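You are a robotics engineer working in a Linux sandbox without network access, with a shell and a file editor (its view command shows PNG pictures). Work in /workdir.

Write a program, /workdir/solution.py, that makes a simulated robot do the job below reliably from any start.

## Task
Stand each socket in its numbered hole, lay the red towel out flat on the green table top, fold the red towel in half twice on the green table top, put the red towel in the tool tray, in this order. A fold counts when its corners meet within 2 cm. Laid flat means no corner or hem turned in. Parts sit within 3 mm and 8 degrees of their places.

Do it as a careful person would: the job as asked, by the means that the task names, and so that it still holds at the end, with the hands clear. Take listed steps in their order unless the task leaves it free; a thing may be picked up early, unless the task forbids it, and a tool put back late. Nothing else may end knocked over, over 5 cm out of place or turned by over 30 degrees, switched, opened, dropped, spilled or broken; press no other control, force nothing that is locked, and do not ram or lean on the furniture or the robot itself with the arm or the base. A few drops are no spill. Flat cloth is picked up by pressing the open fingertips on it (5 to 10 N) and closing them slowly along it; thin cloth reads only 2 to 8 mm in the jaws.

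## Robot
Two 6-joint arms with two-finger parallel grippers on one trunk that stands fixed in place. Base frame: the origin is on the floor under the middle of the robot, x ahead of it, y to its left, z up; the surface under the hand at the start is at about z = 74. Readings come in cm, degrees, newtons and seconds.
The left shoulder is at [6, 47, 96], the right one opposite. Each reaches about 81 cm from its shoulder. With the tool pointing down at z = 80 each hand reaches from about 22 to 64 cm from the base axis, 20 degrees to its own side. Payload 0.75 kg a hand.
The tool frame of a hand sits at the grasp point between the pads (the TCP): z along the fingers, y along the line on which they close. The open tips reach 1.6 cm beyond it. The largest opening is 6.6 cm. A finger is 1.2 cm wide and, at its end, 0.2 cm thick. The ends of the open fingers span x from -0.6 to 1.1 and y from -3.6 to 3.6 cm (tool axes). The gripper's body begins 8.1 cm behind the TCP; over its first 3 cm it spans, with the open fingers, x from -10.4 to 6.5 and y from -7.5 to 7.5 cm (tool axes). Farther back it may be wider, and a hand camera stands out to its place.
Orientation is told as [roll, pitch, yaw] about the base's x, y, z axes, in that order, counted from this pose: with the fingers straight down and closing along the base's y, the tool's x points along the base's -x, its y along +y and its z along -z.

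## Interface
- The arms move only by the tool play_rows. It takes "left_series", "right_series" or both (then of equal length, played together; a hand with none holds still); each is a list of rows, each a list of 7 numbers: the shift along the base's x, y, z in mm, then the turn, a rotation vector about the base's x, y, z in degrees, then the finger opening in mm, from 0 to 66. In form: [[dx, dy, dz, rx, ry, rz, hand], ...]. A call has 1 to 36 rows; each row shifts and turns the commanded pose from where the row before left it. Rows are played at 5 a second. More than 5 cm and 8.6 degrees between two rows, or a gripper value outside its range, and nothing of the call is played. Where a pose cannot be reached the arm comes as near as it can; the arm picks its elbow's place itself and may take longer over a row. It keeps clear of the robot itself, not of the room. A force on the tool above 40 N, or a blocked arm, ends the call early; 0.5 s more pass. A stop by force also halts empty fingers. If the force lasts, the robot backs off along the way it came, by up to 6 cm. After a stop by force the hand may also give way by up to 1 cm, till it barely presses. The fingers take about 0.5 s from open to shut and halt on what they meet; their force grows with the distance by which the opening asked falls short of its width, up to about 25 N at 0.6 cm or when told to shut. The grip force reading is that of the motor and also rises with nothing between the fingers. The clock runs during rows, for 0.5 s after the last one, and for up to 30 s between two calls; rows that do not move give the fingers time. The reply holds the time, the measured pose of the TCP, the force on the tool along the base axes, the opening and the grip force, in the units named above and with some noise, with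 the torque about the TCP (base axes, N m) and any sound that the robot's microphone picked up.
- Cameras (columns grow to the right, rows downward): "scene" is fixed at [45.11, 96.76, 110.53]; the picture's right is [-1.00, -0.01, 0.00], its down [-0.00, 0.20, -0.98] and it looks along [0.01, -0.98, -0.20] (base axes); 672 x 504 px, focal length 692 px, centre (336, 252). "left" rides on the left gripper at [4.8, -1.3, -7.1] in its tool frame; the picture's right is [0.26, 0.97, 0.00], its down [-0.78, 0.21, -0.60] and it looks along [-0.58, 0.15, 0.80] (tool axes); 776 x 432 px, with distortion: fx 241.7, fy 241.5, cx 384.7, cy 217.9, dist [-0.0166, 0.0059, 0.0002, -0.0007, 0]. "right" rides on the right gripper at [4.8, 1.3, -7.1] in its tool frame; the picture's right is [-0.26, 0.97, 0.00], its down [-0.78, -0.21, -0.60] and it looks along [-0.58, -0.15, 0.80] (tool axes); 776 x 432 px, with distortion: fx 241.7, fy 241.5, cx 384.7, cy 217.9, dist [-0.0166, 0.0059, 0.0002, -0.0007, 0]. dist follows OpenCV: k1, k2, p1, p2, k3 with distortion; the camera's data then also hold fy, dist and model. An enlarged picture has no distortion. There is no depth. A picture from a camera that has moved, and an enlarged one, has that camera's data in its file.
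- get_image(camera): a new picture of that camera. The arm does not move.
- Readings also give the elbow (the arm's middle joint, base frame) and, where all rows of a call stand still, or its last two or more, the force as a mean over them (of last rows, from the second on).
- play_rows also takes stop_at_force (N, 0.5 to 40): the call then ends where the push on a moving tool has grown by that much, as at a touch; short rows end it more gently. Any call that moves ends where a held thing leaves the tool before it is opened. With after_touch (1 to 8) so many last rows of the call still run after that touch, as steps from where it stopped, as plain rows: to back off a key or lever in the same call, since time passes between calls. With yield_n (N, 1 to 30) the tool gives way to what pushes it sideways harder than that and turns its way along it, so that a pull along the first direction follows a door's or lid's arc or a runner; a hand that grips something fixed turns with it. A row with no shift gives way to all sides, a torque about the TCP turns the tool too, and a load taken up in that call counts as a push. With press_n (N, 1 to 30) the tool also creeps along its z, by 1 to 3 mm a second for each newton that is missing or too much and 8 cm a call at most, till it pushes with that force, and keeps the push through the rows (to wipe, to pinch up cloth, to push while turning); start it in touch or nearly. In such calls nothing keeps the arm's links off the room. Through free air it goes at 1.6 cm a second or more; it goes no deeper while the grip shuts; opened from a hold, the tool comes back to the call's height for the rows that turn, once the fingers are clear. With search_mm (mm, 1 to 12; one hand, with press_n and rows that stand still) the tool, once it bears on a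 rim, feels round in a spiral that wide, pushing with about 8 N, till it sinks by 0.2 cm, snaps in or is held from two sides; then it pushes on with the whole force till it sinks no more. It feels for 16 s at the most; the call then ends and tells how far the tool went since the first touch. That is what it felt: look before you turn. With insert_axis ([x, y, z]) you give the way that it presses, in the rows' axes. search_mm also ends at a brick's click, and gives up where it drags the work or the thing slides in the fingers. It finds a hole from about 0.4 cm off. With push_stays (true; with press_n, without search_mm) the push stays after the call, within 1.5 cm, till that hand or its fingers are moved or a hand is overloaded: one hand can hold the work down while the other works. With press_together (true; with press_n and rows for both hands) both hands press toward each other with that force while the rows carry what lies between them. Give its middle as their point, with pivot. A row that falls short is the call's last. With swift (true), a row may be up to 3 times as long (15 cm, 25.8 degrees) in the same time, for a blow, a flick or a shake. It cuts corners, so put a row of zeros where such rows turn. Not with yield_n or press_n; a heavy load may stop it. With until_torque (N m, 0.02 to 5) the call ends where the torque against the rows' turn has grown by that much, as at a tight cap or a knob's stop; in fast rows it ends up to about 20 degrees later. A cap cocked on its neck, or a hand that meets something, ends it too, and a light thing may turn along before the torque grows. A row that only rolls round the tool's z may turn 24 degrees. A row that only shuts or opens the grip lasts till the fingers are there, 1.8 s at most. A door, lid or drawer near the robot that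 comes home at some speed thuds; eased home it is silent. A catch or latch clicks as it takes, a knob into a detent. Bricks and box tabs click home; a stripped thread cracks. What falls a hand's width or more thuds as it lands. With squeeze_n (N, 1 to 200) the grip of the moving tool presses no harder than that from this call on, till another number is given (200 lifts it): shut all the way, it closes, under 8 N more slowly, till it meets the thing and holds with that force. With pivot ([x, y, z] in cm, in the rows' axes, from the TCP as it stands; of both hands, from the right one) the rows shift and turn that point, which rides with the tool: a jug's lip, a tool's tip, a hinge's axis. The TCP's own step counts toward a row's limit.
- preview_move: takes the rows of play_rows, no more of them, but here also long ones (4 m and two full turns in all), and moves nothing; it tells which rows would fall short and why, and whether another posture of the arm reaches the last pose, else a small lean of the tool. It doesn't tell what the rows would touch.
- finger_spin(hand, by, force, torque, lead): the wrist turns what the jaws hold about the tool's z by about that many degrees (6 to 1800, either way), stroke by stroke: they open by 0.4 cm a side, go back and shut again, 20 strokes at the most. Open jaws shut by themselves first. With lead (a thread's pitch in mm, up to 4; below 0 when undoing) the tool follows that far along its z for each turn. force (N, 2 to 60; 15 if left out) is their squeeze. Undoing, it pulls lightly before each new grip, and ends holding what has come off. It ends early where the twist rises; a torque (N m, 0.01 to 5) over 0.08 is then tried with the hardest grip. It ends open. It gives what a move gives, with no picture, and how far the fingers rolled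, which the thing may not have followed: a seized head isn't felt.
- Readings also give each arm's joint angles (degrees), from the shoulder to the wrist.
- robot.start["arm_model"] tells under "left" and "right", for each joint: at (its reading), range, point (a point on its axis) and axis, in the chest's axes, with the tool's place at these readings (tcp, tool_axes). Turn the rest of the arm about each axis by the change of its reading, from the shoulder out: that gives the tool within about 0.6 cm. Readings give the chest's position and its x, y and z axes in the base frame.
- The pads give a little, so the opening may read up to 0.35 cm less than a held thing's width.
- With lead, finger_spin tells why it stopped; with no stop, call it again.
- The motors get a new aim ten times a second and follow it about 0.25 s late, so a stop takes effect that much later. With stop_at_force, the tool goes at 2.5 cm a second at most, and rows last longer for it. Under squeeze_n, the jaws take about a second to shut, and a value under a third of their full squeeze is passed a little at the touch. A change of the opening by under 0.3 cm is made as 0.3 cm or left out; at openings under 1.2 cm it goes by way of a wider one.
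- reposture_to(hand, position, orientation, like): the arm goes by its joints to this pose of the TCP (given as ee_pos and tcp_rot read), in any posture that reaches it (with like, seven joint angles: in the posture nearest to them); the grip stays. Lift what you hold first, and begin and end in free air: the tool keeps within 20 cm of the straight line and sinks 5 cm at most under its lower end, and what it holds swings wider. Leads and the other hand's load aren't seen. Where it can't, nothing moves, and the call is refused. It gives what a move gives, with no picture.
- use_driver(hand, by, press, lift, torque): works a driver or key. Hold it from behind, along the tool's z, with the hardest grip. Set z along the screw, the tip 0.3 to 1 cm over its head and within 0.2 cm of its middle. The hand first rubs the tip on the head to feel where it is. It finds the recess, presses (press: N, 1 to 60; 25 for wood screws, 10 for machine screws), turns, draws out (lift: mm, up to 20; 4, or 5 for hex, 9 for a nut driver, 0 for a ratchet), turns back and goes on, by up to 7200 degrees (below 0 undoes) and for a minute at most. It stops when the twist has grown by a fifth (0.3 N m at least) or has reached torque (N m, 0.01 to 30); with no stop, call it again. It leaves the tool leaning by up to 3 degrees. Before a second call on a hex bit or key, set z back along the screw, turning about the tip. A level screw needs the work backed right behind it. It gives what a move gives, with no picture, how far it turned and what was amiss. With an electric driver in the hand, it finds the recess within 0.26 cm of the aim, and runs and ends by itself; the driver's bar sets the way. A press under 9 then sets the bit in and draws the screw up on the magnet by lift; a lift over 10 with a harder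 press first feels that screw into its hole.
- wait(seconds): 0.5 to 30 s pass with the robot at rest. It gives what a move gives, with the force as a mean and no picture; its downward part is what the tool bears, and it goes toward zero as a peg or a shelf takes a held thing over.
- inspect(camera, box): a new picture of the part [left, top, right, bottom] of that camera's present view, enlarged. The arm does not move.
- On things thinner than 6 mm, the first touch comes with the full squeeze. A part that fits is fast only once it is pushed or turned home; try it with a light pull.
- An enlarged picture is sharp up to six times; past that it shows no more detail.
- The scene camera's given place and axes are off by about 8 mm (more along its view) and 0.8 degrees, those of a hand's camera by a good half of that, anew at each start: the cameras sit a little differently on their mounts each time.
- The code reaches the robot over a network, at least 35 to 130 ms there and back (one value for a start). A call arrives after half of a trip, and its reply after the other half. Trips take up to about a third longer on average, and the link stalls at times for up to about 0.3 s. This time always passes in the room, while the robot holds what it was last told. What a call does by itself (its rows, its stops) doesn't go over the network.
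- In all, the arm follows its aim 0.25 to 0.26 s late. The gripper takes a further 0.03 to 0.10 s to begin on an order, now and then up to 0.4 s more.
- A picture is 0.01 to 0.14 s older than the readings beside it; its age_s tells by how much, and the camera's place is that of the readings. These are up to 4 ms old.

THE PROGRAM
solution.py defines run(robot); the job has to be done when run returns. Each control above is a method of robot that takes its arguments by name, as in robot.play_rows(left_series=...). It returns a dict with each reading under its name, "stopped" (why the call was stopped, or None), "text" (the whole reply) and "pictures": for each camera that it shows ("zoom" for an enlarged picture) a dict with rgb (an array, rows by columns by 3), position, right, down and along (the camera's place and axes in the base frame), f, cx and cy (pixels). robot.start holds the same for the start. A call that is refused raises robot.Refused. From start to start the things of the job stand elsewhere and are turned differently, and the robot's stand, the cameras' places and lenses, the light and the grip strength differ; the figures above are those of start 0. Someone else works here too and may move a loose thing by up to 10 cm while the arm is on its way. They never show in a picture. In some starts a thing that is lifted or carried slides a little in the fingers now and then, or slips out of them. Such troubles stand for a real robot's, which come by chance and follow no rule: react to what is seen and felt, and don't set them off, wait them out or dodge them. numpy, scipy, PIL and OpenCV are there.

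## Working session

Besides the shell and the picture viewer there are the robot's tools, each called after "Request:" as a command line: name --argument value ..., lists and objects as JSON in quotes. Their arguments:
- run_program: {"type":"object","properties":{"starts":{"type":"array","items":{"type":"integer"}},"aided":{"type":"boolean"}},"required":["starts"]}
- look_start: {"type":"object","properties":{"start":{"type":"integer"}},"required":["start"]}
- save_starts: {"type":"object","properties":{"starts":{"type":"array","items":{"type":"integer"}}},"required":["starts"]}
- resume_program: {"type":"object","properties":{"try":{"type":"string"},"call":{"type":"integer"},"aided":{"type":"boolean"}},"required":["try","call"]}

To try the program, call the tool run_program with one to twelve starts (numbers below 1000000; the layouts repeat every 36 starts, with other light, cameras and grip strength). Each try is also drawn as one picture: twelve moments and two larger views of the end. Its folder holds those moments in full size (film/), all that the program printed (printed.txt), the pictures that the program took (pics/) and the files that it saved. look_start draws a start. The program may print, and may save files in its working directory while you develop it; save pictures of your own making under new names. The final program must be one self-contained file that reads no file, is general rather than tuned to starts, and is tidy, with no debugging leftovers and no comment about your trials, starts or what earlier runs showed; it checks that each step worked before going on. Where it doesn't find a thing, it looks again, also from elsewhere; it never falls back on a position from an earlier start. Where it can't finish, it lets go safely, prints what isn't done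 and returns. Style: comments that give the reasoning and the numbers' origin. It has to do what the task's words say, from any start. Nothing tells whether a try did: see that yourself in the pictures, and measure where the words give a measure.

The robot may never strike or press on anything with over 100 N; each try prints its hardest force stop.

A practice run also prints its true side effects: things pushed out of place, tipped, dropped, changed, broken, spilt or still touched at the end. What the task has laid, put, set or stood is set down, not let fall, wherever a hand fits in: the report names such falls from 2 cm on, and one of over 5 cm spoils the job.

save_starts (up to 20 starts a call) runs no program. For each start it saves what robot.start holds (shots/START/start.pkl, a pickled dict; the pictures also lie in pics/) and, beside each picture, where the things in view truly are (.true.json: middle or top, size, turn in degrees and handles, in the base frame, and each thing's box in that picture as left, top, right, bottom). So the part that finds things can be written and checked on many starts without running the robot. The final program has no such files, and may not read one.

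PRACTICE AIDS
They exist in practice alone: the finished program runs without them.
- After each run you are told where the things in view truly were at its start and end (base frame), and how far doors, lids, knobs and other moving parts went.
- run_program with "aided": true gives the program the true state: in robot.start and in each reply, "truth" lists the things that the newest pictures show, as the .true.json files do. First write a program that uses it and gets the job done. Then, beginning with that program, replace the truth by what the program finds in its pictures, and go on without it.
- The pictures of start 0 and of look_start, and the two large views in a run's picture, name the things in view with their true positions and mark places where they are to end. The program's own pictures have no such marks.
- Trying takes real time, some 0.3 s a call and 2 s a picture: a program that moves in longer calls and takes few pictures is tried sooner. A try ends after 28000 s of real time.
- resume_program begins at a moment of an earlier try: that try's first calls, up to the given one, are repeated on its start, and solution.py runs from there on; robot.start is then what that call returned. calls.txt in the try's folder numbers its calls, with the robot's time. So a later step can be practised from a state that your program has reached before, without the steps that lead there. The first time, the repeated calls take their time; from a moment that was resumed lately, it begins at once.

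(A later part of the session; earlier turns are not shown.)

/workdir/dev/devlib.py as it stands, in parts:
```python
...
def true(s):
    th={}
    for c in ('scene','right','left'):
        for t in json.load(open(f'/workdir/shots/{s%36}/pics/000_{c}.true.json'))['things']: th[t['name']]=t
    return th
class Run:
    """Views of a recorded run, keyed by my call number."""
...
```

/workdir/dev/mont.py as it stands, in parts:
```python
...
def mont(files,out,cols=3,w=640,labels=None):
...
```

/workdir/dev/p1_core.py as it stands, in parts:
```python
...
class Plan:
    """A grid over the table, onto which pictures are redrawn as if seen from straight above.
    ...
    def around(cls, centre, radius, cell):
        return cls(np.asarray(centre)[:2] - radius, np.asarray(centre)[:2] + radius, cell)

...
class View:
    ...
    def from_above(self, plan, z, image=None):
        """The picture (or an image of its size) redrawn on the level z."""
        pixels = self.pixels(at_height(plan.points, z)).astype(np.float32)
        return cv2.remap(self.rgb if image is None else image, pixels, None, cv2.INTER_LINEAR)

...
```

```bash
cd /workdir/dev; cat p2_vision.py; cat hooks.py; cat devlib.py; cat build.sh; cat e5.py; cat mont.py
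```

```text
from p1_core import *  # dev


# ---------------------------------------------------------------------------- finding the hard things

# The parts, measured in close pictures. Sockets and holes go from the 13 to the 27.
SOCKET_NAMES = (13, 17, 19, 22, 27)
SOCKET_WIDTHS = np.array([2.16, 2.42, 2.70, 3.08, 3.72])
SOCKET_HEIGHT, CHAMFER = 3.8, 0.1
BLOCK_SIZE, BLOCK_TOP, HOLE_DEPTH = np.array([24.0, 6.2]), TABLE + 2.6, 1.6
HOLES = np.array([[-9.78, 0.7], [-5.61, 0.7], [-1.15, 0.7], [3.61, 0.7], [8.86, 0.7]])
HOLE_WIDTHS = np.array([2.28, 2.55, 2.83, 3.19, 3.82])
TRAY_SIZE, TRAY_FLOOR, TRAY_RIM = np.array([28.5, 22.5]), TABLE + 0.4, TABLE + 2.2


# The part of the room that the hands can work in.
BENCH_LOW, BENCH_HIGH = (20, -70), (95, 45)


def placed(pose, points):
    """Points of a thing's own plan, put where the thing lies; its pose is (x, y, yaw)."""
    return pose[:2] + np.asarray(points, float) @ about_z(pose[2])[:2, :2].T


def own(pose, points):
    """The reverse of placed()."""
    return (np.asarray(points)[..., :2] - pose[:2]) @ about_z(pose[2])[:2, :2]


def beyond(pose, size, points):
    """How far points lie outside a rectangle; below zero inside it."""
    return (np.abs(own(pose, points)) - size / 2).max(-1)


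def ring(radius, count=32):
    """Points round a circle, counterclockwise."""
    return radius * direction(np.arange(count) * 2 * np.pi / count).T


def border(size, step=0.5):
    """Points round a rectangle, counterclockwise."""
    corners = np.array([[1, 1], [-1, 1], [-1, -1], [1, -1], [1, 1]]) * size / 2
    return np.concatenate([np.linspace(a, b, int(norm(b - a) / step), endpoint=False)
                           for a, b in zip(corners, corners[1:])])


def pieces(line, closed=True):
    """The short straight pieces of a line, each as its two ends."""
    return np.stack([line, np.roll(line, -1, 0)], 1)[:None if closed else -1]


def edge_profiles(view, image, outline, span):
    """Across each piece of an outline, from span pixels to its left to as many to its right: by
    how much the image falls (or, if it has colours, differs) within 2.5 pixels. Also gives the
    pieces' middles in the picture, their normals and the steps along these."""
    ends = view.pixels(outline)
    along = unit(ends[:, 1] - ends[:, 0])
    middles, normals = ends.mean(1), np.stack([-along[:, 1], along[:, 0]], -1)
    steps = np.arange(-span - 1.25, span + 1.3, 0.25)
    line = middles[:, None] + steps[:, None] * normals[:, None]
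    profile = cv2.remap(image, line.astype(np.float32), None, cv2.INTER_CUBIC, borderValue=[np.nan] * 3)
    fall = np.nan_to_num(profile[:, :-10] - profile[:, 10:])
    return fall if image.ndim == 2 else norm(fall), middles, normals, steps[5:-5]


def fit_outline(view, image, outline, start, spread, reach, least):
    """Lay a thing's outline(values) on the edges in a picture. Edges are sought within reach
    pixels, and count if the image falls by least there. spread tells how far each value may be
    expected from its start. Gives the values, and which pieces lie on an edge."""
    values, spread = np.array(start, float), np.array(spread, float)
    for span in (reach, max(reach / 2, 2), 2, 2):
        fall, middles, normals, steps = edge_profiles(view, image, outline(values), span)
        # The middle of the steepest stretch is steadier than its single steepest point.
        near = np.abs(steps - steps[fall.argmax(1), None]) <= 1.5
        share = near * np.maximum(fall - 0.7 * fall.max(1, keepdims=True), 0)
        goal = (middles * normals).sum(1) + share @ steps / (share.sum(1) + 1e-9)
        seen = (fall.max(1) > least) & (np.abs(steps[fall.argmax(1)]) < span - 0.1)

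        def misses(trial):
            return (view.pixels(outline(trial)).mean(1) * normals).sum(1) - goal

        for scale in (span / 2, span / 4 + 0.2, 0.6):
            miss = misses(values)
            slopes = np.array([(misses(values + step) - miss) / 1e-3 for step in np.diag(1e-3 * spread)])
            weight = seen / (1 + (miss / scale) ** 2)
            values = values - spread * np.linalg.solve((slopes * weight) @ slopes.T + np.eye(len(values)),
                                                       slopes @ (weight * miss) + (values - start) / spread)
    return values, seen & (np.abs(misses(values)) < 1.0)


def smooth_colours(view):
    return cv2.GaussianBlur((view.rgb * view.arm.balance / 255).astype(np.float32), (0, 0), 0.6)


def warmth(view):
    """Red less blue: high on wood and on the tray, about zero on the table, on steel and in holes."""
    colours = smooth_colours(view)
    return colours[..., 0] - colours[..., 2]


def wood_or_tray(view):
    """Wood (hue 29 to 36) and tray (39 to 50) are both far more saturated than the walls (0.3)."""
    hue, saturation, _ = view.colours()
    warm = warmth(view) * ((hue > 18) & (hue < 62) & (saturation > 0.42))
    # The holes are wood as well, but not half as bright as the top beside them.
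    return (warm > 0.05) & (warm > 0.5 * cv2.dilate(cv2.blur(warm, (3, 3)), disc(14)))


def best_match(plan, image, pattern, radius, yaws):
    """The pose at which pattern(own points) agrees best with a plan view, and that score."""
    count = int(radius / plan.cell)
    grid = plan.cell * np.stack(np.mgrid[-count:count + 1, -count:count + 1], -1)
    best = (-np.inf, None)
    for yaw in yaws:
        kernel = pattern(own(np.array([0, 0, yaw]), grid)).astype(np.float32)
        score = cv2.filter2D(image.astype(np.float32), -1, kernel, borderType=cv2.BORDER_CONSTANT)
        if score.max() > best[0]:
            best = score.max(), np.r_[plan.place(np.unravel_index(score.argmax(), score.shape)), yaw]
    return best[1], best[0]


def block_points(block, points):
    """Points of the block's top in space. Its pose goes on with the top's height and slopes as a
    picture shows them: they take up what the calibration has left of the camera's errors."""
    return at_height(placed(block, points), 0) + UP * (block[3] + points @ block[4:])[..., None]


def refine_block(view, block, empty, reach=0.8):
    """The block's pose from its edges, and how many cm of them agree with it. The edges are the
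    rims of the empty holes, and those edges of the top that hide their side face."""
    camera, edge = view.pose()[0], pieces(border(BLOCK_SIZE))
    a, b = edge[:, 1] - edge[:, 0], own(block, camera) - edge[:, 0]
    lines = np.concatenate([edge[a[:, 0] * b[:, 1] - a[:, 1] * b[:, 0] > 0]]
                           + [pieces(HOLES[i] + ring(HOLE_WIDTHS[i] / 2)[::-1]) for i in empty])
    pixels = reach * view.focal[0] / norm(at_height(block[:2], BLOCK_TOP) - camera)
    block, good = fit_outline(view, warmth(view), lambda pose: block_points(pose, lines),
                              np.r_[block[:4], 0, 0], (1, 1, 0.1, 0.1, 0.003, 0.003),
                              min(pixels, 14), 0.035)
    return block, norm(lines[good, 1] - lines[good, 0]).sum()


def find_block(views, empty):
    """The block: a strip of wood with a row of holes, with no wood or tray beside it."""
    plan = Plan(BENCH_LOW, BENCH_HIGH, 0.3)
    wood = np.max([view.from_above(plan, BLOCK_TOP, wood_or_tray(view).astype(np.float32))
                   * view.sees(plan, BLOCK_TOP, 2.6) for view in views], axis=0)

    def pattern(points):
        outside = beyond(np.zeros(3), BLOCK_SIZE, points)
        holes = [norm(points - hole) < width / 2 for hole, width in zip(HOLES, HOLE_WIDTHS)]
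        top = (outside < 0) & ~np.any(holes, 0)
        bare = 0.5 * ((outside > 0) & (outside < 1.5)) + sum(holes[i] for i in empty)
        return top / top.sum() - 1.3 * bare / bare.sum()

    rough, _ = best_match(plan, wood, pattern, 14.5, np.arange(0, 360, 5) * DEG)
    # The strip may be matched end for end, or one hole along, if fingers hide an end: edges decide.
    guesses = [np.r_[placed(rough, [shift, 0]), rough[2] + half, BLOCK_TOP]
               for shift in (0, -4.6, 4.6) for half in (0, np.pi)]
    block, length = max((refine_block(view, guess, empty) for view in views for guess in guesses),
                        key=lambda fit: fit[1])
    note('find_block', block, length)  # dev
    return block if length > 22 + 4 * len(empty) else None


def socket_outline(foot, axis, width, camera, hidden):
    """What a camera sees of a socket's outline: the top rim, both flanks and the foot's near half,
    unless a hole hides so much of its height."""
    to_camera = camera - foot
    near = unit(to_camera - (to_camera @ axis) * axis)
    across = np.cross(axis, near)
    flank = np.arccos(min(width / 2 / (to_camera @ near), 1))

    def points(angles, heights, radius=width / 2):
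        angles, heights = np.broadcast_arrays(angles, heights)
        return (foot + radius * (np.outer(np.cos(angles), near) + np.outer(np.sin(angles), across))
                + np.outer(heights, axis))

    front, low = np.linspace(-flank, flank, 19), np.linspace(hidden + 0.2, 2.4, 11)
    lines = [points(np.linspace(0.8, 2 * np.pi - 0.8, 25), SOCKET_HEIGHT, width / 2 - CHAMFER),
             points(front / 2, SOCKET_HEIGHT, width / 2 - CHAMFER)[::2], points(front, SOCKET_HEIGHT - CHAMFER)[::2],
             points(flank, low), points(-flank, low)] + ([] if hidden else [points(front, CHAMFER)])
    return np.concatenate([pieces(line, closed=False) for line in lines])


def refine_socket(view, foot, axis, width, spread, hidden=0):
    """A socket near the fingers, from a guess: its foot, its axis and the share of its outline
    that was found. spread: how far it may be off along x, y and z, and turned in the jaws."""
    camera, image = view.pose()[0], smooth_colours(view)
    jaws = view.arm.forward(view.read + view.arm.errors[:6])[1][:, 1]

    def moved(values):
        turned = turn(jaws * values[3]) @ axis
        return foot + values[:3] + 0.8 * SOCKET_HEIGHT * (axis - turned), turned

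    def outline(values):
        return socket_outline(*moved(values), width, camera, hidden)

    def score(values):
        # The root keeps a few strong edges of other things from outweighing the whole outline.
        return np.sqrt(edge_profiles(view, image, outline(values), 0)[0]).mean() - 0.002 * ((values / spread) ** 2).sum()

    values, trials = np.zeros(4), np.random.default_rng(0).normal(size=(250, 4))
    for scale in (1.0, 0.4, 0.15):
        values = max([values, *(values + scale * trials * spread)], key=score)
    values, good = fit_outline(view, image, outline, values, spread, 2, 0.04)
    return *moved(values), good.mean()


def find_tray(views):
    """The tray's pose: the one large yellow patch."""
    plan = Plan(BENCH_LOW, BENCH_HIGH, 0.3)
    votes = 0
    for view in views:
        hue, saturation, value = view.colours()
        yellow = (hue > 36) & (hue < 62) & (saturation > 0.55) & (value > 0.08)
        votes += view.from_above(plan, TRAY_RIM, np.float32(yellow) - view.green()) * view.sees(plan, TRAY_RIM, 2.0)

    def pattern(points):
        outside = beyond(np.zeros(3), TRAY_SIZE, points)
        return ((outside < 0) * 2.0 - (outside < 2)) / (outside < 0).sum()

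    tray, score = best_match(plan, np.clip(votes, -1, 1), pattern, 21, np.arange(0, 180, 3) * DEG)
    note('find_tray', tray, score)  # dev
    return tray if score > 0.5 else None


def find_wall(views):
    """The y at which the green top ends on the right, where a wall stands."""
    plan = Plan((30, -80), (80, -30), 0.25)
    green = np.max([view.from_above(plan, TABLE, np.uint8(view.green() & (view.colours()[1] > 0.22)))
                    * view.sees(plan, TABLE, 2.0) for view in views], axis=0)
    green = cv2.morphologyEx(green, cv2.MORPH_OPEN, disc(3))
    # Things hide the edge in places, but never show green beyond it.
    return plan.place([0, np.percentile(green.argmax(1)[green.any(1)], 15)])[1]


def find_red(views, plan):
    """The points of a plan that the red towel covers or hides."""
    return plan.points[np.any([view.from_above(plan, TABLE + 1, np.uint8(view.red())) * view.sees(plan, TABLE, 2.0)
                               for view in views], axis=0)]


def socket_tops(view, top):
    """Tops of standing sockets at this height, as (x, y, width). Their sides mirror the tray, but
    their tops mirror the ceiling: each is a colourless disc with yellow all round."""
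    camera = view.pose()[0]
    plan = Plan.around(camera, min(1.8 * (camera[2] - top), 35), 0.08)
    warm = warmth(view)
    # The second term in the divisor keeps the noise of black pixels from counting as colour.
    tint = warm / (view.colours()[2] + 0.25 * cv2.dilate(cv2.blur(warm, (5, 5)), disc(20)) + 0.01)
    plain = cv2.morphologyEx(view.from_above(plan, top, np.uint8(tint < 0.38)), cv2.MORPH_OPEN, disc(1))
    count, labels, stats, _ = cv2.connectedComponentsWithStats(plain)
    found = []
    for label in range(1, count):
        if not 1.2 < stats[label, cv2.CC_STAT_AREA] * plan.cell ** 2 < 15:
            continue
        hull = cv2.convexHull(np.argwhere(labels == label))
        centre, radius = cv2.minEnclosingCircle(hull)
        if cv2.contourArea(hull) < 0.6 * np.pi * radius ** 2:
            continue
        guess = np.r_[plan.place(centre), 2 * np.sqrt(cv2.contourArea(hull) / np.pi) * plan.cell]
        circle, good = fit_outline(view, -tint, lambda c: at_height(pieces(c[:2] + ring(c[2] / 2)), top),
                                   guess, (0.5, 0.5, 0.5), 4, 0.15)
        if good.mean() > 0.6 and 1.6 < circle[2] < 4.2:
            found.append(circle)
    return found


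def find_sockets(views, tray):
    """The sockets that stand in the tray, from the narrowest to the widest."""
    groups = []
    for view in views:
        for circle in socket_tops(view, TRAY_FLOOR + SOCKET_HEIGHT):
            if beyond(tray, TRAY_SIZE, circle) < 0:
                group = next((group for group in groups if norm(group[0][:2] - circle[:2]) < 1.2), None)
                groups.append([circle]) if group is None else group.append(circle)
    return sorted((np.median(group, axis=0) for group in groups), key=lambda circle: circle[2])
from p1_core import *  # dev

import pickle, time, os, sys, traceback
np.set_printoptions(precision=2, suppress=True, linewidth=220)
LOG = []; T0 = time.time(); CLOCK = [0.0, 0]; TRUTH = {}
def note(*a):
    a = ['%.2f' % x if isinstance(x, (float, np.floating)) else x for x in a]
    with open('notes.txt', 'a') as f: print('[c%d t%.0f w%.0f]' % (CLOCK[1], CLOCK[0], time.time() - T0), *a, file=f)
class Recorder:
    def __init__(s, robot):
        s.robot = robot; s.start = robot.start; s.Refused = robot.Refused; s.last = robot.start
        LOG.append(('start', {}, robot.start))
        for t in robot.start.get('truth', []): TRUTH[t['name']] = t
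    def __getattr__(s, name):
        def call(**k):
            r = getattr(s.robot, name)(**k); CLOCK[1] += 1
            if 't' in r: CLOCK[0] = r['t']
            if 'left_ee_pos' in r: s.last = r
            for t in r.get('truth', []): TRUTH[t['name']] = t
            q = dict(r)
            if r.get('pictures'): q['pictures'] = {c: {d: e for d, e in p.items() if d != 'rgb'} for c, p in r['pictures'].items()}
            LOG.append((name, k, q))
            if r.get('stopped'): note('STOPPED', r['stopped'])
            for key in r:
                if 'out of reach' in key or 'sound' in key: note('KEY', key, r[key])
            return r
        return call
STATE = {}
def keep(tag, thing):
    STATE[(CLOCK[1], tag)] = pickle.dumps(thing)
def dump():
    pickle.dump(LOG, open('log.pkl', 'wb')); pickle.dump(STATE, open('state.pkl', 'wb'))
def harness(job):
    def run(robot):
        try: job(Recorder(robot))
        except Exception: note(traceback.format_exc()); print(traceback.format_exc()[-600:])
        dump(); print('calls', CLOCK[1], 't', CLOCK[0], 'wall %.0f' % (time.time() - T0))
    return run
import pickle, numpy as np, cv2, json, glob, os
def loadpic(f):
    d=json.load(open(f[:-4]+'.json')); d={k:(np.array(v,float) if isinstance(v,list) else v) for k,v in d.items()}
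    d['rgb']=cv2.imread(f)[:,:,::-1].copy(); return d
def start(s): return pickle.load(open(f'/workdir/shots/{s}/start.pkl','rb'))
class Fake:
    def __init__(s,st): s.start=st
def true(s):
    th={}
    for c in ('scene','right','left'):
        for t in json.load(open(f'/workdir/shots/{s%36}/pics/000_{c}.true.json'))['things']: th[t['name']]=t
    return th
class Run:
    """Views of a recorded run, keyed by my call number."""
    def __init__(s,name,core=None):
        import p1_core as C
        d='/workdir/runs/'+name; s.d=d
        s.log=pickle.load(open(d+'/log.pkl','rb')); s.state={k:v for k,v in pickle.load(open(d+'/state.pkl','rb')).items()}
        st=s.log[0][2]
        if 'arm_model' not in st or len(st.get('pictures',{}))<3: st=pickle.loads([v for k,v in s.state.items() if k[1]=='start'][0])
        s.rig=C.Rig(Fake(st)); s.V={}; s.truth={}; s.pose={}; T={t['name']:t for t in st.get('truth',[])}
        fs=sorted((f for f in glob.glob(d+'/pics/*.png') if '/000_' not in f),key=lambda f:int(os.path.basename(f).split('_')[0]))
        n=sum(1 for x in s.log[1:] if x[0] in('get_image','inspect')); fs=fs[len(fs)-n:]; s.files={}
        for c,(n,a,r) in enumerate(s.log):
            if c==0: continue
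            T=dict(T); T.update({t['name']:t for t in r.get('truth',[])}); s.truth[c]=T
            if n in('get_image','inspect'):
                f=fs[len(s.files)]; s.files[c]=f
                if a['camera']!='scene': s.V[c]=C.View(loadpic(f),getattr(s.rig,a['camera']))
            elif 'left_ee_pos' in r:
                for arm in s.rig.arms: arm.take(r)
        s.errors()
    def get(s,tag,upto=1e9):
        k=[k for k in s.state if k[1]==tag and k[0]<=upto]
        return pickle.loads(s.state[max(k)]) if k else None
    def errors(s,upto=1e9):
        e=s.get('errors',upto)
        if e is not None:
            for a,x in zip(s.rig.arms,e): a.errors=x
#!/bin/bash
# usage: build.sh parts...   (concatenates into ../solution.py, dropping lines marked "# dev")
cd /workdir/dev
keep=0; for f in "$@"; do [ "$f" = hooks.py ] && keep=1; done
python3 - $keep "$@" <<'P'
import sys,re
keep=sys.argv[1]=='1'; out=[]
for f in sys.argv[2:]:
    for l in open(f):
        if re.search(r'# dev\s*$',l) and (not keep or l.startswith('from ')): continue
        out.append(l)
s=''.join(out); s=re.sub(r'\n{4,}','\n\n\n',s)
open('/workdir/solution.py','w').write(s); compile(s,'solution.py','exec'); print(len(s.splitlines()),'lines')
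P
from p3_sockets import *  # dev
from hooks import *  # dev

def job(robot):
    rig = Rig(robot)
    views = survey(rig)
    s = Sockets(rig, views)
    s.run()
    rig.travel(rig.right, looking(rig.right, (50, -35, 92)))
    note('END astray', s.home - s.block[:2])

run = harness(job)
import cv2,numpy as np,sys,os
def mont(files,out,cols=3,w=640,labels=None):
    ims=[]
    for j,f in enumerate(files):
        i=cv2.imread(f) if isinstance(f,str) else f
        i=cv2.resize(i,(w,int(round(w*i.shape[0]/i.shape[1]))),interpolation=cv2.INTER_AREA if i.shape[1]>w else cv2.INTER_CUBIC)
        l=labels[j] if labels else (os.path.basename(f)[:-4] if isinstance(f,str) else str(j))
        cv2.putText(i,l,(5,18),0,0.6,(0,255,255),2); ims.append(i)
    rows=[]
    for r in range(0,len(ims),cols):
        row=ims[r:r+cols]; h=max(i.shape[0] for i in row)
        row=[np.pad(i,((0,h-i.shape[0]),(0,0),(0,0))) for i in row]
        row+= [np.zeros_like(row[0])]*(cols-len(row)); rows.append(np.hstack(row))
    cv2.imwrite(out,np.vstack(rows),[cv2.IMWRITE_JPEG_QUALITY,90] if out.endswith('jpg') else [])
if __name__=='__main__':
    mont(sys.argv[4:],sys.argv[1],int(sys.argv[2]),int(sys.argv[3]))
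```

```bash
cd /workdir/dev; cat p3_sockets.py
```

```text
from p2_vision import *  # dev


# ---------------------------------------------------------------------------- the first look round

def looking(arm, place, tilt=0, roll=0):
    """A pose that leans out from the shoulder by tilt and is rolled about the fingers (degrees).
    The camera looks 36 degrees ahead of the fingers, so at a tilt of -25 it sees almost straight down."""
    place = np.array(place, float)
    return place, hand_axes(arm.radial(place), tilt * DEG) @ about_z(roll * DEG)


def survey(rig):
    """Look over the table with both hands and calibrate them; gives the right hand's views.
    The poses differ in reach, tilt and roll, so that the error of every joint shows."""
    tour = [(((38, 14, 95), -20, 0), ((45, -46, 95), -25, 0)),
            (((50, 18, 90), 15, 50), ((38, -44, 93), -15, -30)),
            (((42, 22, 88), -15, -50), ((55, -47, 95), -20, 0)),
            (((55, 22, 87), 20, 0), ((66, -44, 90), 20, 25)),
            (((46, 20, 90), 0, 0), ((52, -24, 90), 15, -55)),
            (((34, 30, 96), -10, 0), ((42, -2, 88), 5, 40))]
    calibration = Calibration(rig)
    views = []
    for stops in tour:
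        rig.move({arm: [looking(arm, *stop)] for arm, stop in zip(rig.arms, stops)}, rest=2)
        views += [rig.look(arm) for arm in rig.arms]
    for view in views:
        calibration.add(view)
    miss = calibration.solve()
    note('calibration', miss, len(calibration.links), *[a.errors for a in rig.arms])  # dev
    keep('errors', [a.errors for a in rig.arms])  # dev
    rig.wall = find_wall(views[1::2])
    note('wall', rig.wall)  # dev
    return views[1::2]


# ---------------------------------------------------------------------------- the sockets

TILTS = np.array([15, 20, 25, 30, 35, 40]) * DEG     # beyond 40 the camera comes down on the sockets
HEADINGS = np.arange(-90, 91, 10) * DEG
# The fingers cross a socket's axis 0.6 below its top and end 0.8 beyond it. That leaves them
# half a cm over the block when the socket is home.
GRIP_HEIGHT = SOCKET_HEIGHT - 0.6
CARRY_HEIGHT = 81.2         # of a carried socket's foot: the arm may sag by 1.8, and sockets reach to 78.8
EASY_REACH = 66.5           # from the shoulder; with a tilt of 35 degrees this leaves 4 cm in hand
# Where to aim in turn, outward and sideways from a hole's middle. Chamfer and play catch a socket
# within 0.15, and a picture tells distance worse than direction.
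HOLE_AIMS = [(0, 0), (-0.13, 0), (0.13, 0), (0, 0.12), (0, -0.12), (-0.26, 0), (0.26, 0), (0, 0)]


def gripping(foot, axes):
    return foot + GRIP_HEIGHT * UP - (TIP - 0.8) * axes[:, 2], axes


def hooking(place, axes, depth=1.2):
    """The pose with the shut fingertips this deep in a hole, through the middle of its mouth."""
    return at_height(place, BLOCK_TOP) + (depth / -axes[2, 2] - TIP) * axes[:, 2], axes


class Sockets:
    """Stands the sockets in the block, with the right hand. Holes that are out of reach or too
    near the wall are brought nearer: the fingertips, shut in an empty hole, slide the block, and
    slide it back before the last holes are filled."""

    def __init__(self, rig, views):
        self.rig, self.arm = rig, rig.right
        self.empty = list(range(5))
        self.towel = find_red(views, Plan(BENCH_LOW, BENCH_HIGH, 1.0))
        self.tray, self.standing = None, {}
        self.read_tray(views[:3])
        self.block = find_block(views[2:5], self.empty)
        self.home = None            # where the block is to end
        self.grip = None            # the held socket's foot and axis, in the tool's axes

    # ------------------------------------------------------------ looking

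    def read_tray(self, views):
        """Tell the sockets in the tray apart by their widths; the jaws check this later."""
        tray = find_tray(views)
        self.tray = self.tray if tray is None else tray
        found = [] if self.tray is None else find_sockets(views, self.tray)
        cost = np.array([[(circle[2] + 0.12 - SOCKET_WIDTHS[i]) ** 2 for circle in found] for i in self.empty])
        self.standing = {self.empty[row]: at_height(found[column], TRAY_FLOOR)
                         for row, column in zip(*optimize.linear_sum_assignment(cost))}
        note('tray', self.tray, 'standing', self.standing, 'found', *found)  # dev

    def look_from(self, stops):
        views = []
        for place, tilt, roll in stops:
            place = at_height(np.maximum(place[:2], [30, self.rig.wall + 13]), place[2])
            self.rig.travel(self.arm, looking(self.arm, place, tilt, roll), rest=2,
                            opening=FULL_OPEN if self.grip is None else None)
            views.append(self.rig.look(self.arm))
        return views

    def look_at_tray(self):
        middle = np.array([42, -47]) if self.tray is None else self.tray[:2]
        self.read_tray(self.look_from([(at_height(middle + shift, 93), tilt, roll) for shift, tilt, roll in
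                                       (((6, 2), -25, 0), ((-2, 4), -15, -25), ((9, -3), -20, 20))]))

    def look_at_block(self):
        """Find the block anew: from just short of where it should be, then from farther off. If
        someone has moved it, its home has moved with it."""
        middle = np.array([68, -45]) if self.block is None else self.block[:2]
        out = middle - self.arm.shoulder[:2]
        near = self.arm.shoulder[:2] + unit(out) * min(norm(out) - 7, 61)
        views = []
        for stops in ([(at_height(near, 90), 15, 0)],
                      [(at_height(near + [-5, 7], 93), 0, -20), (at_height(near + [-5, -7], 93), 0, 20)],
                      [((52, -22, 93), 0, -30), ((50, -48, 96), -15, 0)]):
            views += self.look_from(stops)
            block = find_block(views, self.empty)
            if block is not None:
                self.block = block
                return
        raise Trouble("the socket block was not found")

    def follow_block(self):
        """Find a block that is not where it was left. Someone has moved it, and so its home."""
        before = self.block
        self.look_at_block()
        if norm(self.block[:2] - before[:2]) > 2:
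            self.home = self.home + self.block[:2] - before[:2]

    # ------------------------------------------------------------ what the arm can reach

    def headings(self, foot, tilt):
        """The headings at which a socket standing here can be held and lifted, the best first."""
        def ease(heading):
            axes = hand_axes(heading, tilt)
            return self.rig.fits(self.arm, gripping(foot, axes), gripping(at_height(foot, CARRY_HEIGHT), axes))

        eases = {heading: ease(heading) for heading in HEADINGS}
        return sorted((heading for heading in HEADINGS if eases[heading] > 0),
                      key=lambda heading: 0.05 * abs(heading - self.arm.radial(foot)) - min(eases[heading], 8 * DEG))

    def seat(self, index, shift=0):
        return at_height(placed(self.block, HOLES[index]) + shift, BLOCK_TOP - HOLE_DEPTH)

    def reaches(self, index, shift=0, tilts=TILTS[:-1]):
        return any(self.headings(self.seat(index, shift), tilt) for tilt in tilts[::-1])

    def choose_grip(self, foot, seat):
        """Axes for picking up and for setting down. They share their tilt, so the socket arrives
        upright; the least tilt that will do gives the camera the best view of the hole."""
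        for tilt in TILTS:
            for there, here in itertools.product(self.headings(seat, tilt)[:3], self.headings(foot, tilt)):
                start, goal = (gripping(at_height(place, CARRY_HEIGHT), hand_axes(heading, tilt))
                               for place, heading in ((foot, here), (seat, there)))
                if min(self.arm.margin(pose) for pose in self.rig.way(start, goal, 0)) > 0:
                    return start[1], goal[1]
        return None

    # ------------------------------------------------------------ sliding the block

    def clearance(self, shift):
        """The gaps that the shifted block leaves: to wall or towel, and to the tray."""
        block = self.block + np.r_[shift, np.zeros(4)]
        edge = placed(block, border(BLOCK_SIZE, 2.0))
        return (min(edge[:, 1].min() - self.rig.wall, beyond(block, BLOCK_SIZE, self.towel).min(initial=9) + 1.5),
                beyond(self.tray, TRAY_SIZE, edge).min())

    def fetching_shift(self, holes):
        """The shift that brings these holes within easy reach. The block stays off wall and towel;
        only where it must, it nudges the tray, by no more than 3 of the 5 cm that are allowed."""
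        least, best = min(1.0, self.clearance(np.zeros(2))[0] - 0.05), (np.inf, None)
        for step in ring(1.0, 24):
            for shift in np.arange(17)[:, None] * step:
                gap, tray_gap = self.clearance(shift)
                if gap < least or tray_gap < -3:
                    break
                places = placed(self.block, HOLES[holes]) + shift
                far = norm(places - self.arm.shoulder[:2]).max() - EASY_REACH
                cost = (max(far, 0) + 2 * max(far - 3, 0) + max(self.rig.wall + 8 - places[:, 1].min(), 0)
                        + 1.5 * max(1.5 - tray_gap, 0) + 0.1 * norm(shift))
                best = min(best, (cost, shift), key=lambda choice: choice[0])
        return best[1]

    def hook_path(self, index, shift):
        """Places and axes for sliding the block by a hole, each with the least tilt that reaches."""
        places = placed(self.block, HOLES[index]) + np.linspace(0, 1, 2 + int(norm(shift) / 5))[:, None] * shift
        for swing in np.array([0, -20, -40]) * DEG:
            heading = self.arm.radial(places[0]) + swing
            axes = [next((hand_axes(heading, tilt) for tilt in np.r_[TILTS, 45 * DEG] if self.rig.fits(
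                self.arm, *[hooking(place, hand_axes(heading, tilt), depth) for depth in (1.2, -3.5)]) > 0), None)
                for place in places]
            if all(each is not None for each in axes):
                return places, axes
        return None

    def slide_block(self, shift):
        """Slide the block, and look where it has got to. The fingers wedge in the hole, so the block
        hardly turns; still, a hole on the line of the slide and ahead of the middle is best."""
        rig, arm = self.rig, self.arm

        def lever(index):
            along, across = own(np.r_[self.block[:2], bearing(shift)], placed(self.block, HOLES[index]))
            return abs(across) - 0.3 * along

        for index in sorted(self.empty, key=lever):
            path = self.hook_path(index, shift)
            if path is not None:
                break
        else:
            return False
        places, axes = path
        note('slide', index, shift, 'from', self.block, 'tilts', [int(np.arccos(-a[2, 2]) / DEG + .5) for a in axes])  # dev
        rig.travel(arm, hooking(places[0], axes[0], -3.5), opening=0.0, rest=1)
        seen, length = refine_block(rig.look(arm), self.block, self.empty)
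        note('slide look', seen, length)  # dev
        if length < 8:
            self.follow_block()
            return True
        places = places + placed(seen, HOLES[index]) - places[0]
        rig.go(arm, hooking(places[0], axes[0], -1.0), speed=6)
        rig.go(arm, hooking(places[0], axes[0]), speed=3)
        note('hooked', arm.tip(), hooking(places[0], axes[0])[0] - arm.pose()[0])  # dev
        if arm.tip()[2] < seen[3] - 0.5:
            for place, turned in zip(places[1:], axes[1:]):
                rig.go(arm, hooking(place, turned), speed=5)
                note('slid', arm.tip(), hooking(place, turned)[0] - arm.pose()[0], arm.force)  # dev
            self.block = seen + np.r_[shift, np.zeros(4)]
        self.withdraw(5)
        self.look_at_block()
        note('slid to', self.block)  # dev
        return True

    def slide_home(self):
        """Slide the block back as far as its empty holes stay within reach."""
        way = self.home - self.block[:2]
        for share in np.arange(1, 0, -0.05):
            if norm(share * way) < 1.5:
                return False
            if all(self.reaches(index, share * way) for index in self.empty) and self.slide_block(share * way):
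                return True

    def withdraw(self, distance):
        place, axes = self.arm.pose()
        self.rig.go(self.arm, (place + distance * unit(UP - axes[:, 2]), axes), speed=8)

    # ------------------------------------------------------------ one socket

    def holding(self, index):
        """The pads give, so the jaws read a mm less than the socket's width."""
        return abs(self.arm.opening + 0.1 - SOCKET_WIDTHS[index]) < 0.3

    def held(self):
        place, axes = self.arm.pose()
        return place + axes @ self.grip[0], axes @ self.grip[1]

    def note_grip(self, foot, axis):
        place, axes = self.arm.pose()
        self.grip = axes.T @ (foot - place), axes.T @ axis

    def close_on(self, index, foot, axis):
        """Shut the jaws on a socket and measure how it sits in them."""
        self.rig.jaws({self.arm: [0.0, 0.0]})
        place, axes = self.arm.pose()
        # Shutting has drawn the socket to the middle between the jaws.
        foot = foot - axes[:, 1] * ((foot + GRIP_HEIGHT * axis - place) @ axes[:, 1])
        foot, axis, share = refine_socket(self.rig.look(self.arm), foot, axis, SOCKET_WIDTHS[index],
                                          np.array([0.12, 0.12, 0.04, 0.008]))
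        self.note_grip(foot, axis)
        note('in hand', self.arm.opening, *self.grip, share)  # dev

    def let_go(self, index):
        self.rig.jaws({self.arm: [SOCKET_WIDTHS[index] + 1.4] * 2})
        self.grip = None

    def pick(self, index, axes):
        """Grip a socket and lift it; True if it is in the hand then."""
        rig, arm, width = self.rig, self.arm, SOCKET_WIDTHS[index]
        foot = self.standing.pop(index)
        rig.travel(arm, gripping(foot + 4.5 * UP, axes), opening=width + 2.6, rest=1)
        tops = [top for top in socket_tops(rig.look(arm), foot[2] + SOCKET_HEIGHT) if norm(top[:2] - foot[:2]) < 1.5]
        note('pick', index, foot, 'seen', *tops)  # dev
        if not tops:
            return False
        foot = at_height(tops[0], foot[2])
        rig.go(arm, gripping(foot + 1.5 * UP, axes), speed=8)
        rig.go(arm, gripping(foot, axes), speed=4)
        rig.settle({arm: gripping(foot, axes)}, within=0.3, tries=2)
        foot, _, share = refine_socket(rig.look(arm), foot, UP, width, np.array([0.25, 0.25, 0.08, 1e-3]))
        note('at socket', arm.pose()[0] - gripping(foot, axes)[0], share)  # dev
        self.close_on(index, foot, UP)
        gripped = int(np.abs(SOCKET_WIDTHS - 0.1 - arm.opening).argmin())
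        if gripped != index or not self.holding(index):
            if self.holding(gripped) and gripped in self.standing:
                self.standing[index], self.standing[gripped] = self.standing[gripped], foot
            self.let_go(max(index, gripped))
            self.withdraw(4)
            return False
        place, turned = arm.pose()
        rig.go(arm, (place + (CARRY_HEIGHT - foot[2]) * UP, turned), speed=10)
        return self.holding(index)

    def check_grip(self, view, index):
        """Measure the socket in the hand again; widely, if the picture shows that it has slid."""
        same, slid = (refine_socket(view, *self.held(), SOCKET_WIDTHS[index], np.array(spread))
                      for spread in ([0.05, 0.05, 0.05, 0.008], [0.3, 0.3, 0.4, 0.1]))
        note('check grip', same[0] - self.held()[0], same[2], slid[0] - self.held()[0], slid[1], slid[2])  # dev
        self.note_grip(*(slid if slid[2] > same[2] + 0.08 else same)[:2])

    def from_hole(self, index):
        return self.held()[0] - block_points(self.block, HOLES[index])

    def over_hole(self, index, axes, height):
        """The pose near axes that holds the socket upright, its foot this high over its hole."""
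        axes = turn(np.cross(axes @ self.grip[1], UP)) @ axes
        return block_points(self.block, HOLES[index]) + height * UP - axes @ self.grip[0], axes

    def steer(self, index, offset, **options):
        """Take the socket's foot to this offset from the mouth of its hole."""
        axes = self.over_hole(index, self.arm.pose()[1], 0)[1]
        target = block_points(self.block, HOLES[index]) + offset
        self.rig.go(self.arm, self.arm.steered(self.grip[0], target, axes), speed=3, **options)
        note('steer', offset, self.from_hole(index), self.arm.force)  # dev

    def enter(self, index, aim):
        """Line the socket up just over its hole and dip it in; True if it has entered.
        The dip is the shoulder's alone: it is on its way down already, so no dead band shows, and
        a socket that lands on the rim stays there, pressed with a few newtons."""
        arm = self.arm
        out = unit(at_height(self.held()[0] - arm.shoulder, 0))
        lean = (arm.shoulder[2] - BLOCK_TOP) / norm(self.held()[0][:2] - arm.shoulder[:2])

        def on_arc(height):
            return (aim[0] + lean * height) * out + aim[1] * np.cross(UP, out) + height * UP

        for height in (0.9, 0.5, 0.4, 0.35, 0.3):
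            now = self.from_hole(index)
            if now[2] > max(height, 0.5) + 0.15 or norm(now - on_arc(now[2])) > 0.05:
                self.steer(index, on_arc(min(height, now[2] - 0.05)))
        self.rig.go(arm, arm.dipped(self.from_hole(index)[2] + 0.85), speed=2, rest=1)
        note('dip', aim, self.from_hole(index), arm.force)  # dev
        return self.from_hole(index)[2] < -0.35

    def push_home(self, index):
        """Lower an entered socket until it sinks no more, let go and look; True if it is seated."""
        for _ in range(3):
            before = self.from_hole(index)
            self.steer(index, np.r_[before[:2], -HOLE_DEPTH - 0.4], rest=1)
            if self.from_hole(index)[2] < max(0.3 - HOLE_DEPTH, before[2] - 9) or self.from_hole(index)[2] > before[2] - 0.1:
                break
        if self.from_hole(index)[2] > 0.7 - HOLE_DEPTH:
            return False
        foot, axis = self.held()
        self.let_go(index)
        view = self.rig.look(self.arm)
        seat = at_height(foot, self.block[3] - HOLE_DEPTH)
        down, up = (refine_socket(view, *guess, SOCKET_WIDTHS[index], np.array([0.1, 0.1, 0.1, 0.02]), hidden=HOLE_DEPTH)
                    for guess in ((seat, UP), (foot, axis)))
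        foot, axis, _ = up if up[2] > down[2] + 0.1 else down
        note('seated', down[0] - seat, down[2], up[0] - seat, up[1], up[2])  # dev
        if foot[2] < seat[2] + 0.4:
            return True
        self.close_on(index, foot, axis)
        return False

    def insert(self, index, axes):
        """Bring the held socket over its hole and lower it in; True once it is seated.
        Socket and hole are measured in the same picture, so the arm's own errors drop out."""
        rig, arm = self.rig, self.arm
        height = CARRY_HEIGHT - BLOCK_TOP
        rig.travel(arm, self.over_hole(index, axes, height), height=0)
        for aim in HOLE_AIMS:
            if not self.holding(index):
                return False
            if self.from_hole(index)[2] > 3:
                rig.go(arm, self.over_hole(index, axes, 2.4), speed=8, rest=1)
            view = rig.look(arm)
            self.check_grip(view, index)
            block, length = refine_block(view, np.r_[self.block[:3], self.level], self.empty)
            note('over hole', block, length)  # dev
            if length < 9:
                self.follow_block()
                if not self.reaches(index, tilts=TILTS):
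                    return False
                rig.travel(arm, self.over_hole(index, axes, height), height=0)
                continue
            self.block = block
            note('foot', self.from_hole(index))  # dev
            if norm(self.from_hole(index)[:2]) > 0.7:
                rig.go(arm, self.over_hole(index, axes, 1.8), speed=5)
                note('again', self.from_hole(index))  # dev
            if self.enter(index, aim) and self.push_home(index):
                return True
            place, turned = arm.pose()
            rig.go(arm, (place + (1.6 - self.from_hole(index)[2]) * UP, turned), speed=4, rest=1)
        return False

    def place(self, index):
        grips = self.choose_grip(self.standing[index], self.seat(index))
        note('PLACE', index, grips and [int(np.arccos(-a[2, 2]) / DEG + .5) for a in grips], grips and [int(bearing(a[:, 2]) / DEG) for a in grips], 'R', norm(self.seat(index)[:2] - self.arm.shoulder[:2]))  # dev
        if grips is None:
            raise Trouble("no grip takes the %d socket to its hole" % SOCKET_NAMES[index])
        foot, self.level = self.standing[index], self.block[3]
        if self.pick(index, grips[0]) and self.insert(index, grips[1]):
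            self.empty.remove(index)
        elif self.grip is not None and self.holding(index):
            self.put_back(index, foot, grips[0])
        else:
            note('LOST', index, TRUTH.get(['thirteen', 'seventeen', 'nineteen', 'twenty-two', 'twenty-seven'][index] + ' millimetre socket'))  # dev
            self.grip = None
            return
        self.withdraw(4.5)

    def put_back(self, index, foot, axes):
        """Stand the held socket where it was taken from."""
        axes = turn(np.cross(axes @ self.grip[1], UP)) @ axes
        place = foot - axes @ self.grip[0]
        self.rig.travel(self.arm, (place + 2.5 * UP, axes), height=place[2] + CARRY_HEIGHT - foot[2])
        self.rig.go(self.arm, (place - 0.2 * UP, axes), speed=3, rest=1)
        self.standing[index] = at_height(self.held()[0], foot[2])
        self.let_go(index)

    def run(self):
        if self.block is None:
            self.look_at_block()
        self.home = self.block[:2]
        slides = looks = 0
        for _ in range(30):
            if not self.empty:
                return
            # Farthest first, so that no socket stands between the camera and the next hole.
            order = sorted(self.empty, key=lambda i: -norm(self.seat(i)[:2] - self.arm.shoulder[:2]))
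            # The last hole stays empty for sliding the block back.
            awkward = [i for i in order if not self.reaches(i, self.home - self.block[:2])][:len(order) - 1]
            wanted = awkward or order
            if slides < 8 and not awkward and norm(self.home - self.block[:2]) > 2.5 and self.slide_home():
                slides += 1
            elif slides < 8 and not self.reaches(wanted[0]) and self.fetch(wanted):
                slides += 1
            elif wanted[0] in self.standing:
                self.place(wanted[0])
            elif looks < 4:
                self.look_at_tray()
                looks += 1
            else:
                raise Trouble("socket not found")

    def fetch(self, holes):
        shift = self.fetching_shift(holes)
        return norm(shift) > 0.5 and self.slide_block(shift)
```

```bash
cd /workdir/dev; python3 -c "
from devlib import *
from mont import mont
mont([f'/workdir/shots/{s}/pics/000_scene.png' for s in (0,4,17,29)],'/workdir/v/a.jpg',2,672)
for s in (0,4,17,29):
    t=true(s)
    for k in t:
        if 'towel' in k: print(s,t[k])
"; ls /workdir/runs; cat e2.py | head -40
```

```text
0 {'name': 'red towel', 'centre': [54.6, -22.7, 75.8], 'corners': [[43.8, -29.2, 75.4], [65.6, -30.9, 75.8], [65.0, -9.6, 74.1], [45.7, -19.7, 74.9]], 'top_z': 79.2, 'own_corners': [[49.1, -19.0, 74.1], [43.8, -29.2, 75.4], [61.3, -28.1, 74.1], [65.0, -9.6, 74.1]], 'lies_open': 0.32, 'box': [106, 97, 293, 263]}
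4 {'name': 'red towel', 'centre': [50.0, -18.5, 75.8], 'corners': [[42.4, -13.9, 76.0], [46.7, -30.9, 77.6], [61.8, -16.7, 75.3], [57.9, -5.7, 74.1]], 'top_z': 80.4, 'own_corners': [[46.1, -19.2, 74.1], [46.7, -30.9, 77.6], [51.9, -28.3, 74.7], [57.9, -5.7, 74.1]], 'lies_open': 0.28, 'box': [92, 150, 314, 268]}
17 {'name': 'red towel', 'centre': [50.3, -14.3, 75.7], 'corners': [[43.0, -8.9, 75.4], [46.0, -26.5, 74.1], [62.2, -15.5, 74.4], [57.2, -2.6, 74.1]], 'top_z': 81.0, 'own_corners': [[45.7, -14.0, 74.1], [46.1, -26.3, 77.6], [56.5, -22.7, 74.1], [57.2, -2.6, 74.1]], 'lies_open': 0.29, 'box': [96, 88, 336, 250]}
29 {'name': 'red towel', 'centre': [46.8, -17.8, 75.7], 'corners': [[35.1, -23.8, 74.1], [47.2, -32.4, 74.1], [61.9, -10.4, 74.1], [45.9, -7.7, 75.2]], 'top_z': 80.9, 'own_corners': [[43.7, -14.5, 74.1], [35.4, -24.3, 77.6], [47.2, -32.4, 74.1], [61.9, -10.4, 74.1]], 'lies_open': 0.36, 'box': [111, 14, 324, 242]}
002_start1
004_start4
005_start4
006_start10
006_start23
007_start1
007_start10
007_start2
007_start27
007_start28
007_start4
007_start5
007_start9
008_start0
008_start13
008_start17
008_start23
008_start4
008_start6
009_start0
009_start12
009_start16
009_start17
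009_start29
009_start3
009_start31
009_start4
010_start5
ERR={'right':([4.6,-1.6,-1.0],[-0.25,0.1,0.8]),'left':([4.1,-0.3,1.7],[-0.45,0.5,0.0])}
SH={'right':np.array([6,-47.]),'left':np.array([6,47.])}
def fix(h,p,R):
    return np.array(p,float)-ERR[h][1], Rot.from_rotvec(ERR[h][0],degrees=True).inv().as_matrix()@R
def az(h,p): d=np.array(p[:2])-SH[h]; return np.degrees(np.arctan2(d[1],d[0]))
def tw(x,tag):
    t=truth(x.last,'red towel'); print('   ',tag,x.last['t'],t and (t['own_corners'],t.get('lies_open'),t['top_z']))
    return t
def pinch(x,h,xy,R,op=45,force=6):
    tip=np.array([xy[0],xy[1],74.2]); p=tip-1.6*R[:,2]
    x.go(h,*fix(h,p+[0,0,6],R),op)
    x.go(h,*fix(h,p+[0,0,1.0],R),op,step=1.5,hold=1); x.show(h,'above')
    r=x.call('play_rows',**{h+'_series':[[0,0,0,0,0,0,op]]*8},press_n=force,insert_axis=[0,0,-1]); x.show(h,'pressed'); print(r['text'][:200])
    r=x.call('play_rows',**{h+'_series':[[0,0,0,0,0,0,float(o)] for o in np.linspace(op,0,12)]+[[0,0,0,0,0,0,0]]*2},press_n=force,insert_axis=[0,0,-1]); x.show(h,'shut')
    x.open[h]=0
def run(robot):
    x=X(robot)
    t=tw(x,'start'); c=np.array(t['own_corners'][3]); m=np.array(t['centre'])
    g=c[:2]+3*(m-c)[:2]/np.linalg.norm((m-c)[:2])
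    x.go('left',[30,25,100],tool(-30))
    R=tool(az('right',g),25)
    pinch(x,'right',g,R); x.pic('right'); tw(x,'shut')
    x.go('right',x.cmd['right'][0]+[0,0,6],hold=2); x.show('right','lift'); x.pic('right'); tw(x,'lift')
    x.go('right',*fix('right',[48,-5,118],R),hold=5); x.show('right','hang'); x.pic('scene'); tw(x,'hang')
    x.call('inspect',camera='scene',box=[150,50,550,400])
    x.go('left',*fix('left',[36,22,100],tool(-65,45))); x.pic('left'); tw(x,'hang')
    x.go('left',[30,35,100],tool(-30))
    x.go('right',*fix('right',[52,2,105],R),hold=1); tw(x,'low')
    x.go('right',*fix('right',[42,-25,78],R),step=2,hold=1); tw(x,'laid'); x.pic('scene')
    x.go('right',op=50,hold=3); x.go('right',x.cmd['right'][0]+[-5,-8,18]); tw(x,'rel'); x.pic('scene')
    x.go('right',*fix('right',[47,-12,112],tool(35,-15)),66,hold=2); x.pic('right')
    dump()
```

View /workdir/v/a.jpg

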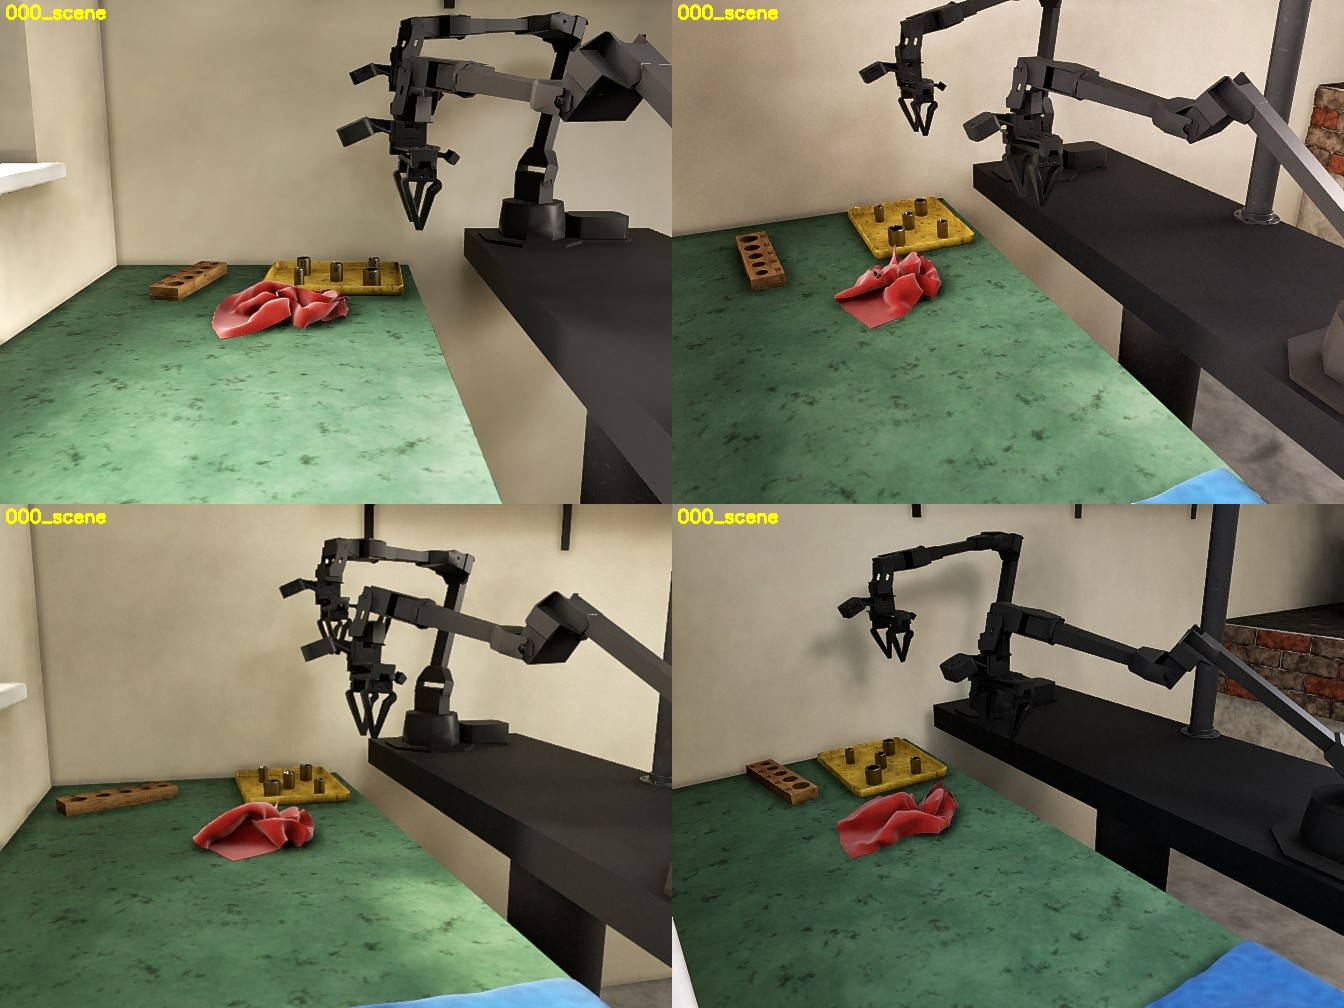

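```bash
cd /workdir/dev; ls ../runs/002_start1/pics; cat ../runs/002_start1/printed.txt | grep -v "^ *$" | cut -c1-260 | tail -22; python3 -c "
from devlib import *
from mont import mont
from p1_core import *
ims=[];lab=[]
for n in ['009_start0','009_start4','009_start17','009_start29','009_start3','009_start16','009_start12','009_start31']:
    r=Run(n); cs=sorted(r.V)[:12]
    t=true(int(n.split('start')[1]))['red towel']
    v=r.V[cs[9]]
    plan=Plan.around(t['centre'],20,0.1)
    im=v.from_above(plan,75.0)[::-1,::-1,::-1].copy()
    for i,c in enumerate(t['own_corners']):
        p=(np.array(c[:2])-plan.low)/plan.cell
        cv2.putText(im,str(i),(int(399-p[1]),int(399-p[0])),0,0.6,(255,255,0),2)
    ims.append(im);lab.append(n)
mont(ims,'/workdir/v/a.jpg',4,400,lab)
import glob
mont(sorted(glob.glob('/workdir/runs/002_start1/pics/*.png'))[3:],'/workdir/v/b.jpg',3,520)
"
```

```text
000_left.json
000_left.png
000_right.json
000_right.png
000_scene.json
000_scene.pngcat: ../runs/002_start1/printed.txt: No such file or directory
Traceback (most recent call last):
  File "<string>", line 18, in <module>
    mont(sorted(glob.glob('/workdir/runs/002_start1/pics/*.png'))[3:],'/workdir/v/b.jpg',3,520)
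    ~~~~^^^^^^^^^^^^^^^^^^^^^^^^^^^^^^^^^^^^^^^^^^^^^^^^^^^^^^^^^^^^^^^^^^^^^^^^^^^^^^^^^^^^^^^
  File "/workdir/dev/mont.py", line 14, in mont
    cv2.imwrite(out,np.vstack(rows),[cv2.IMWRITE_JPEG_QUALITY,90] if out.endswith('jpg') else [])
                    ~~~~~~~~~^^^^^^
ValueError: need at least one array to concatenate
```

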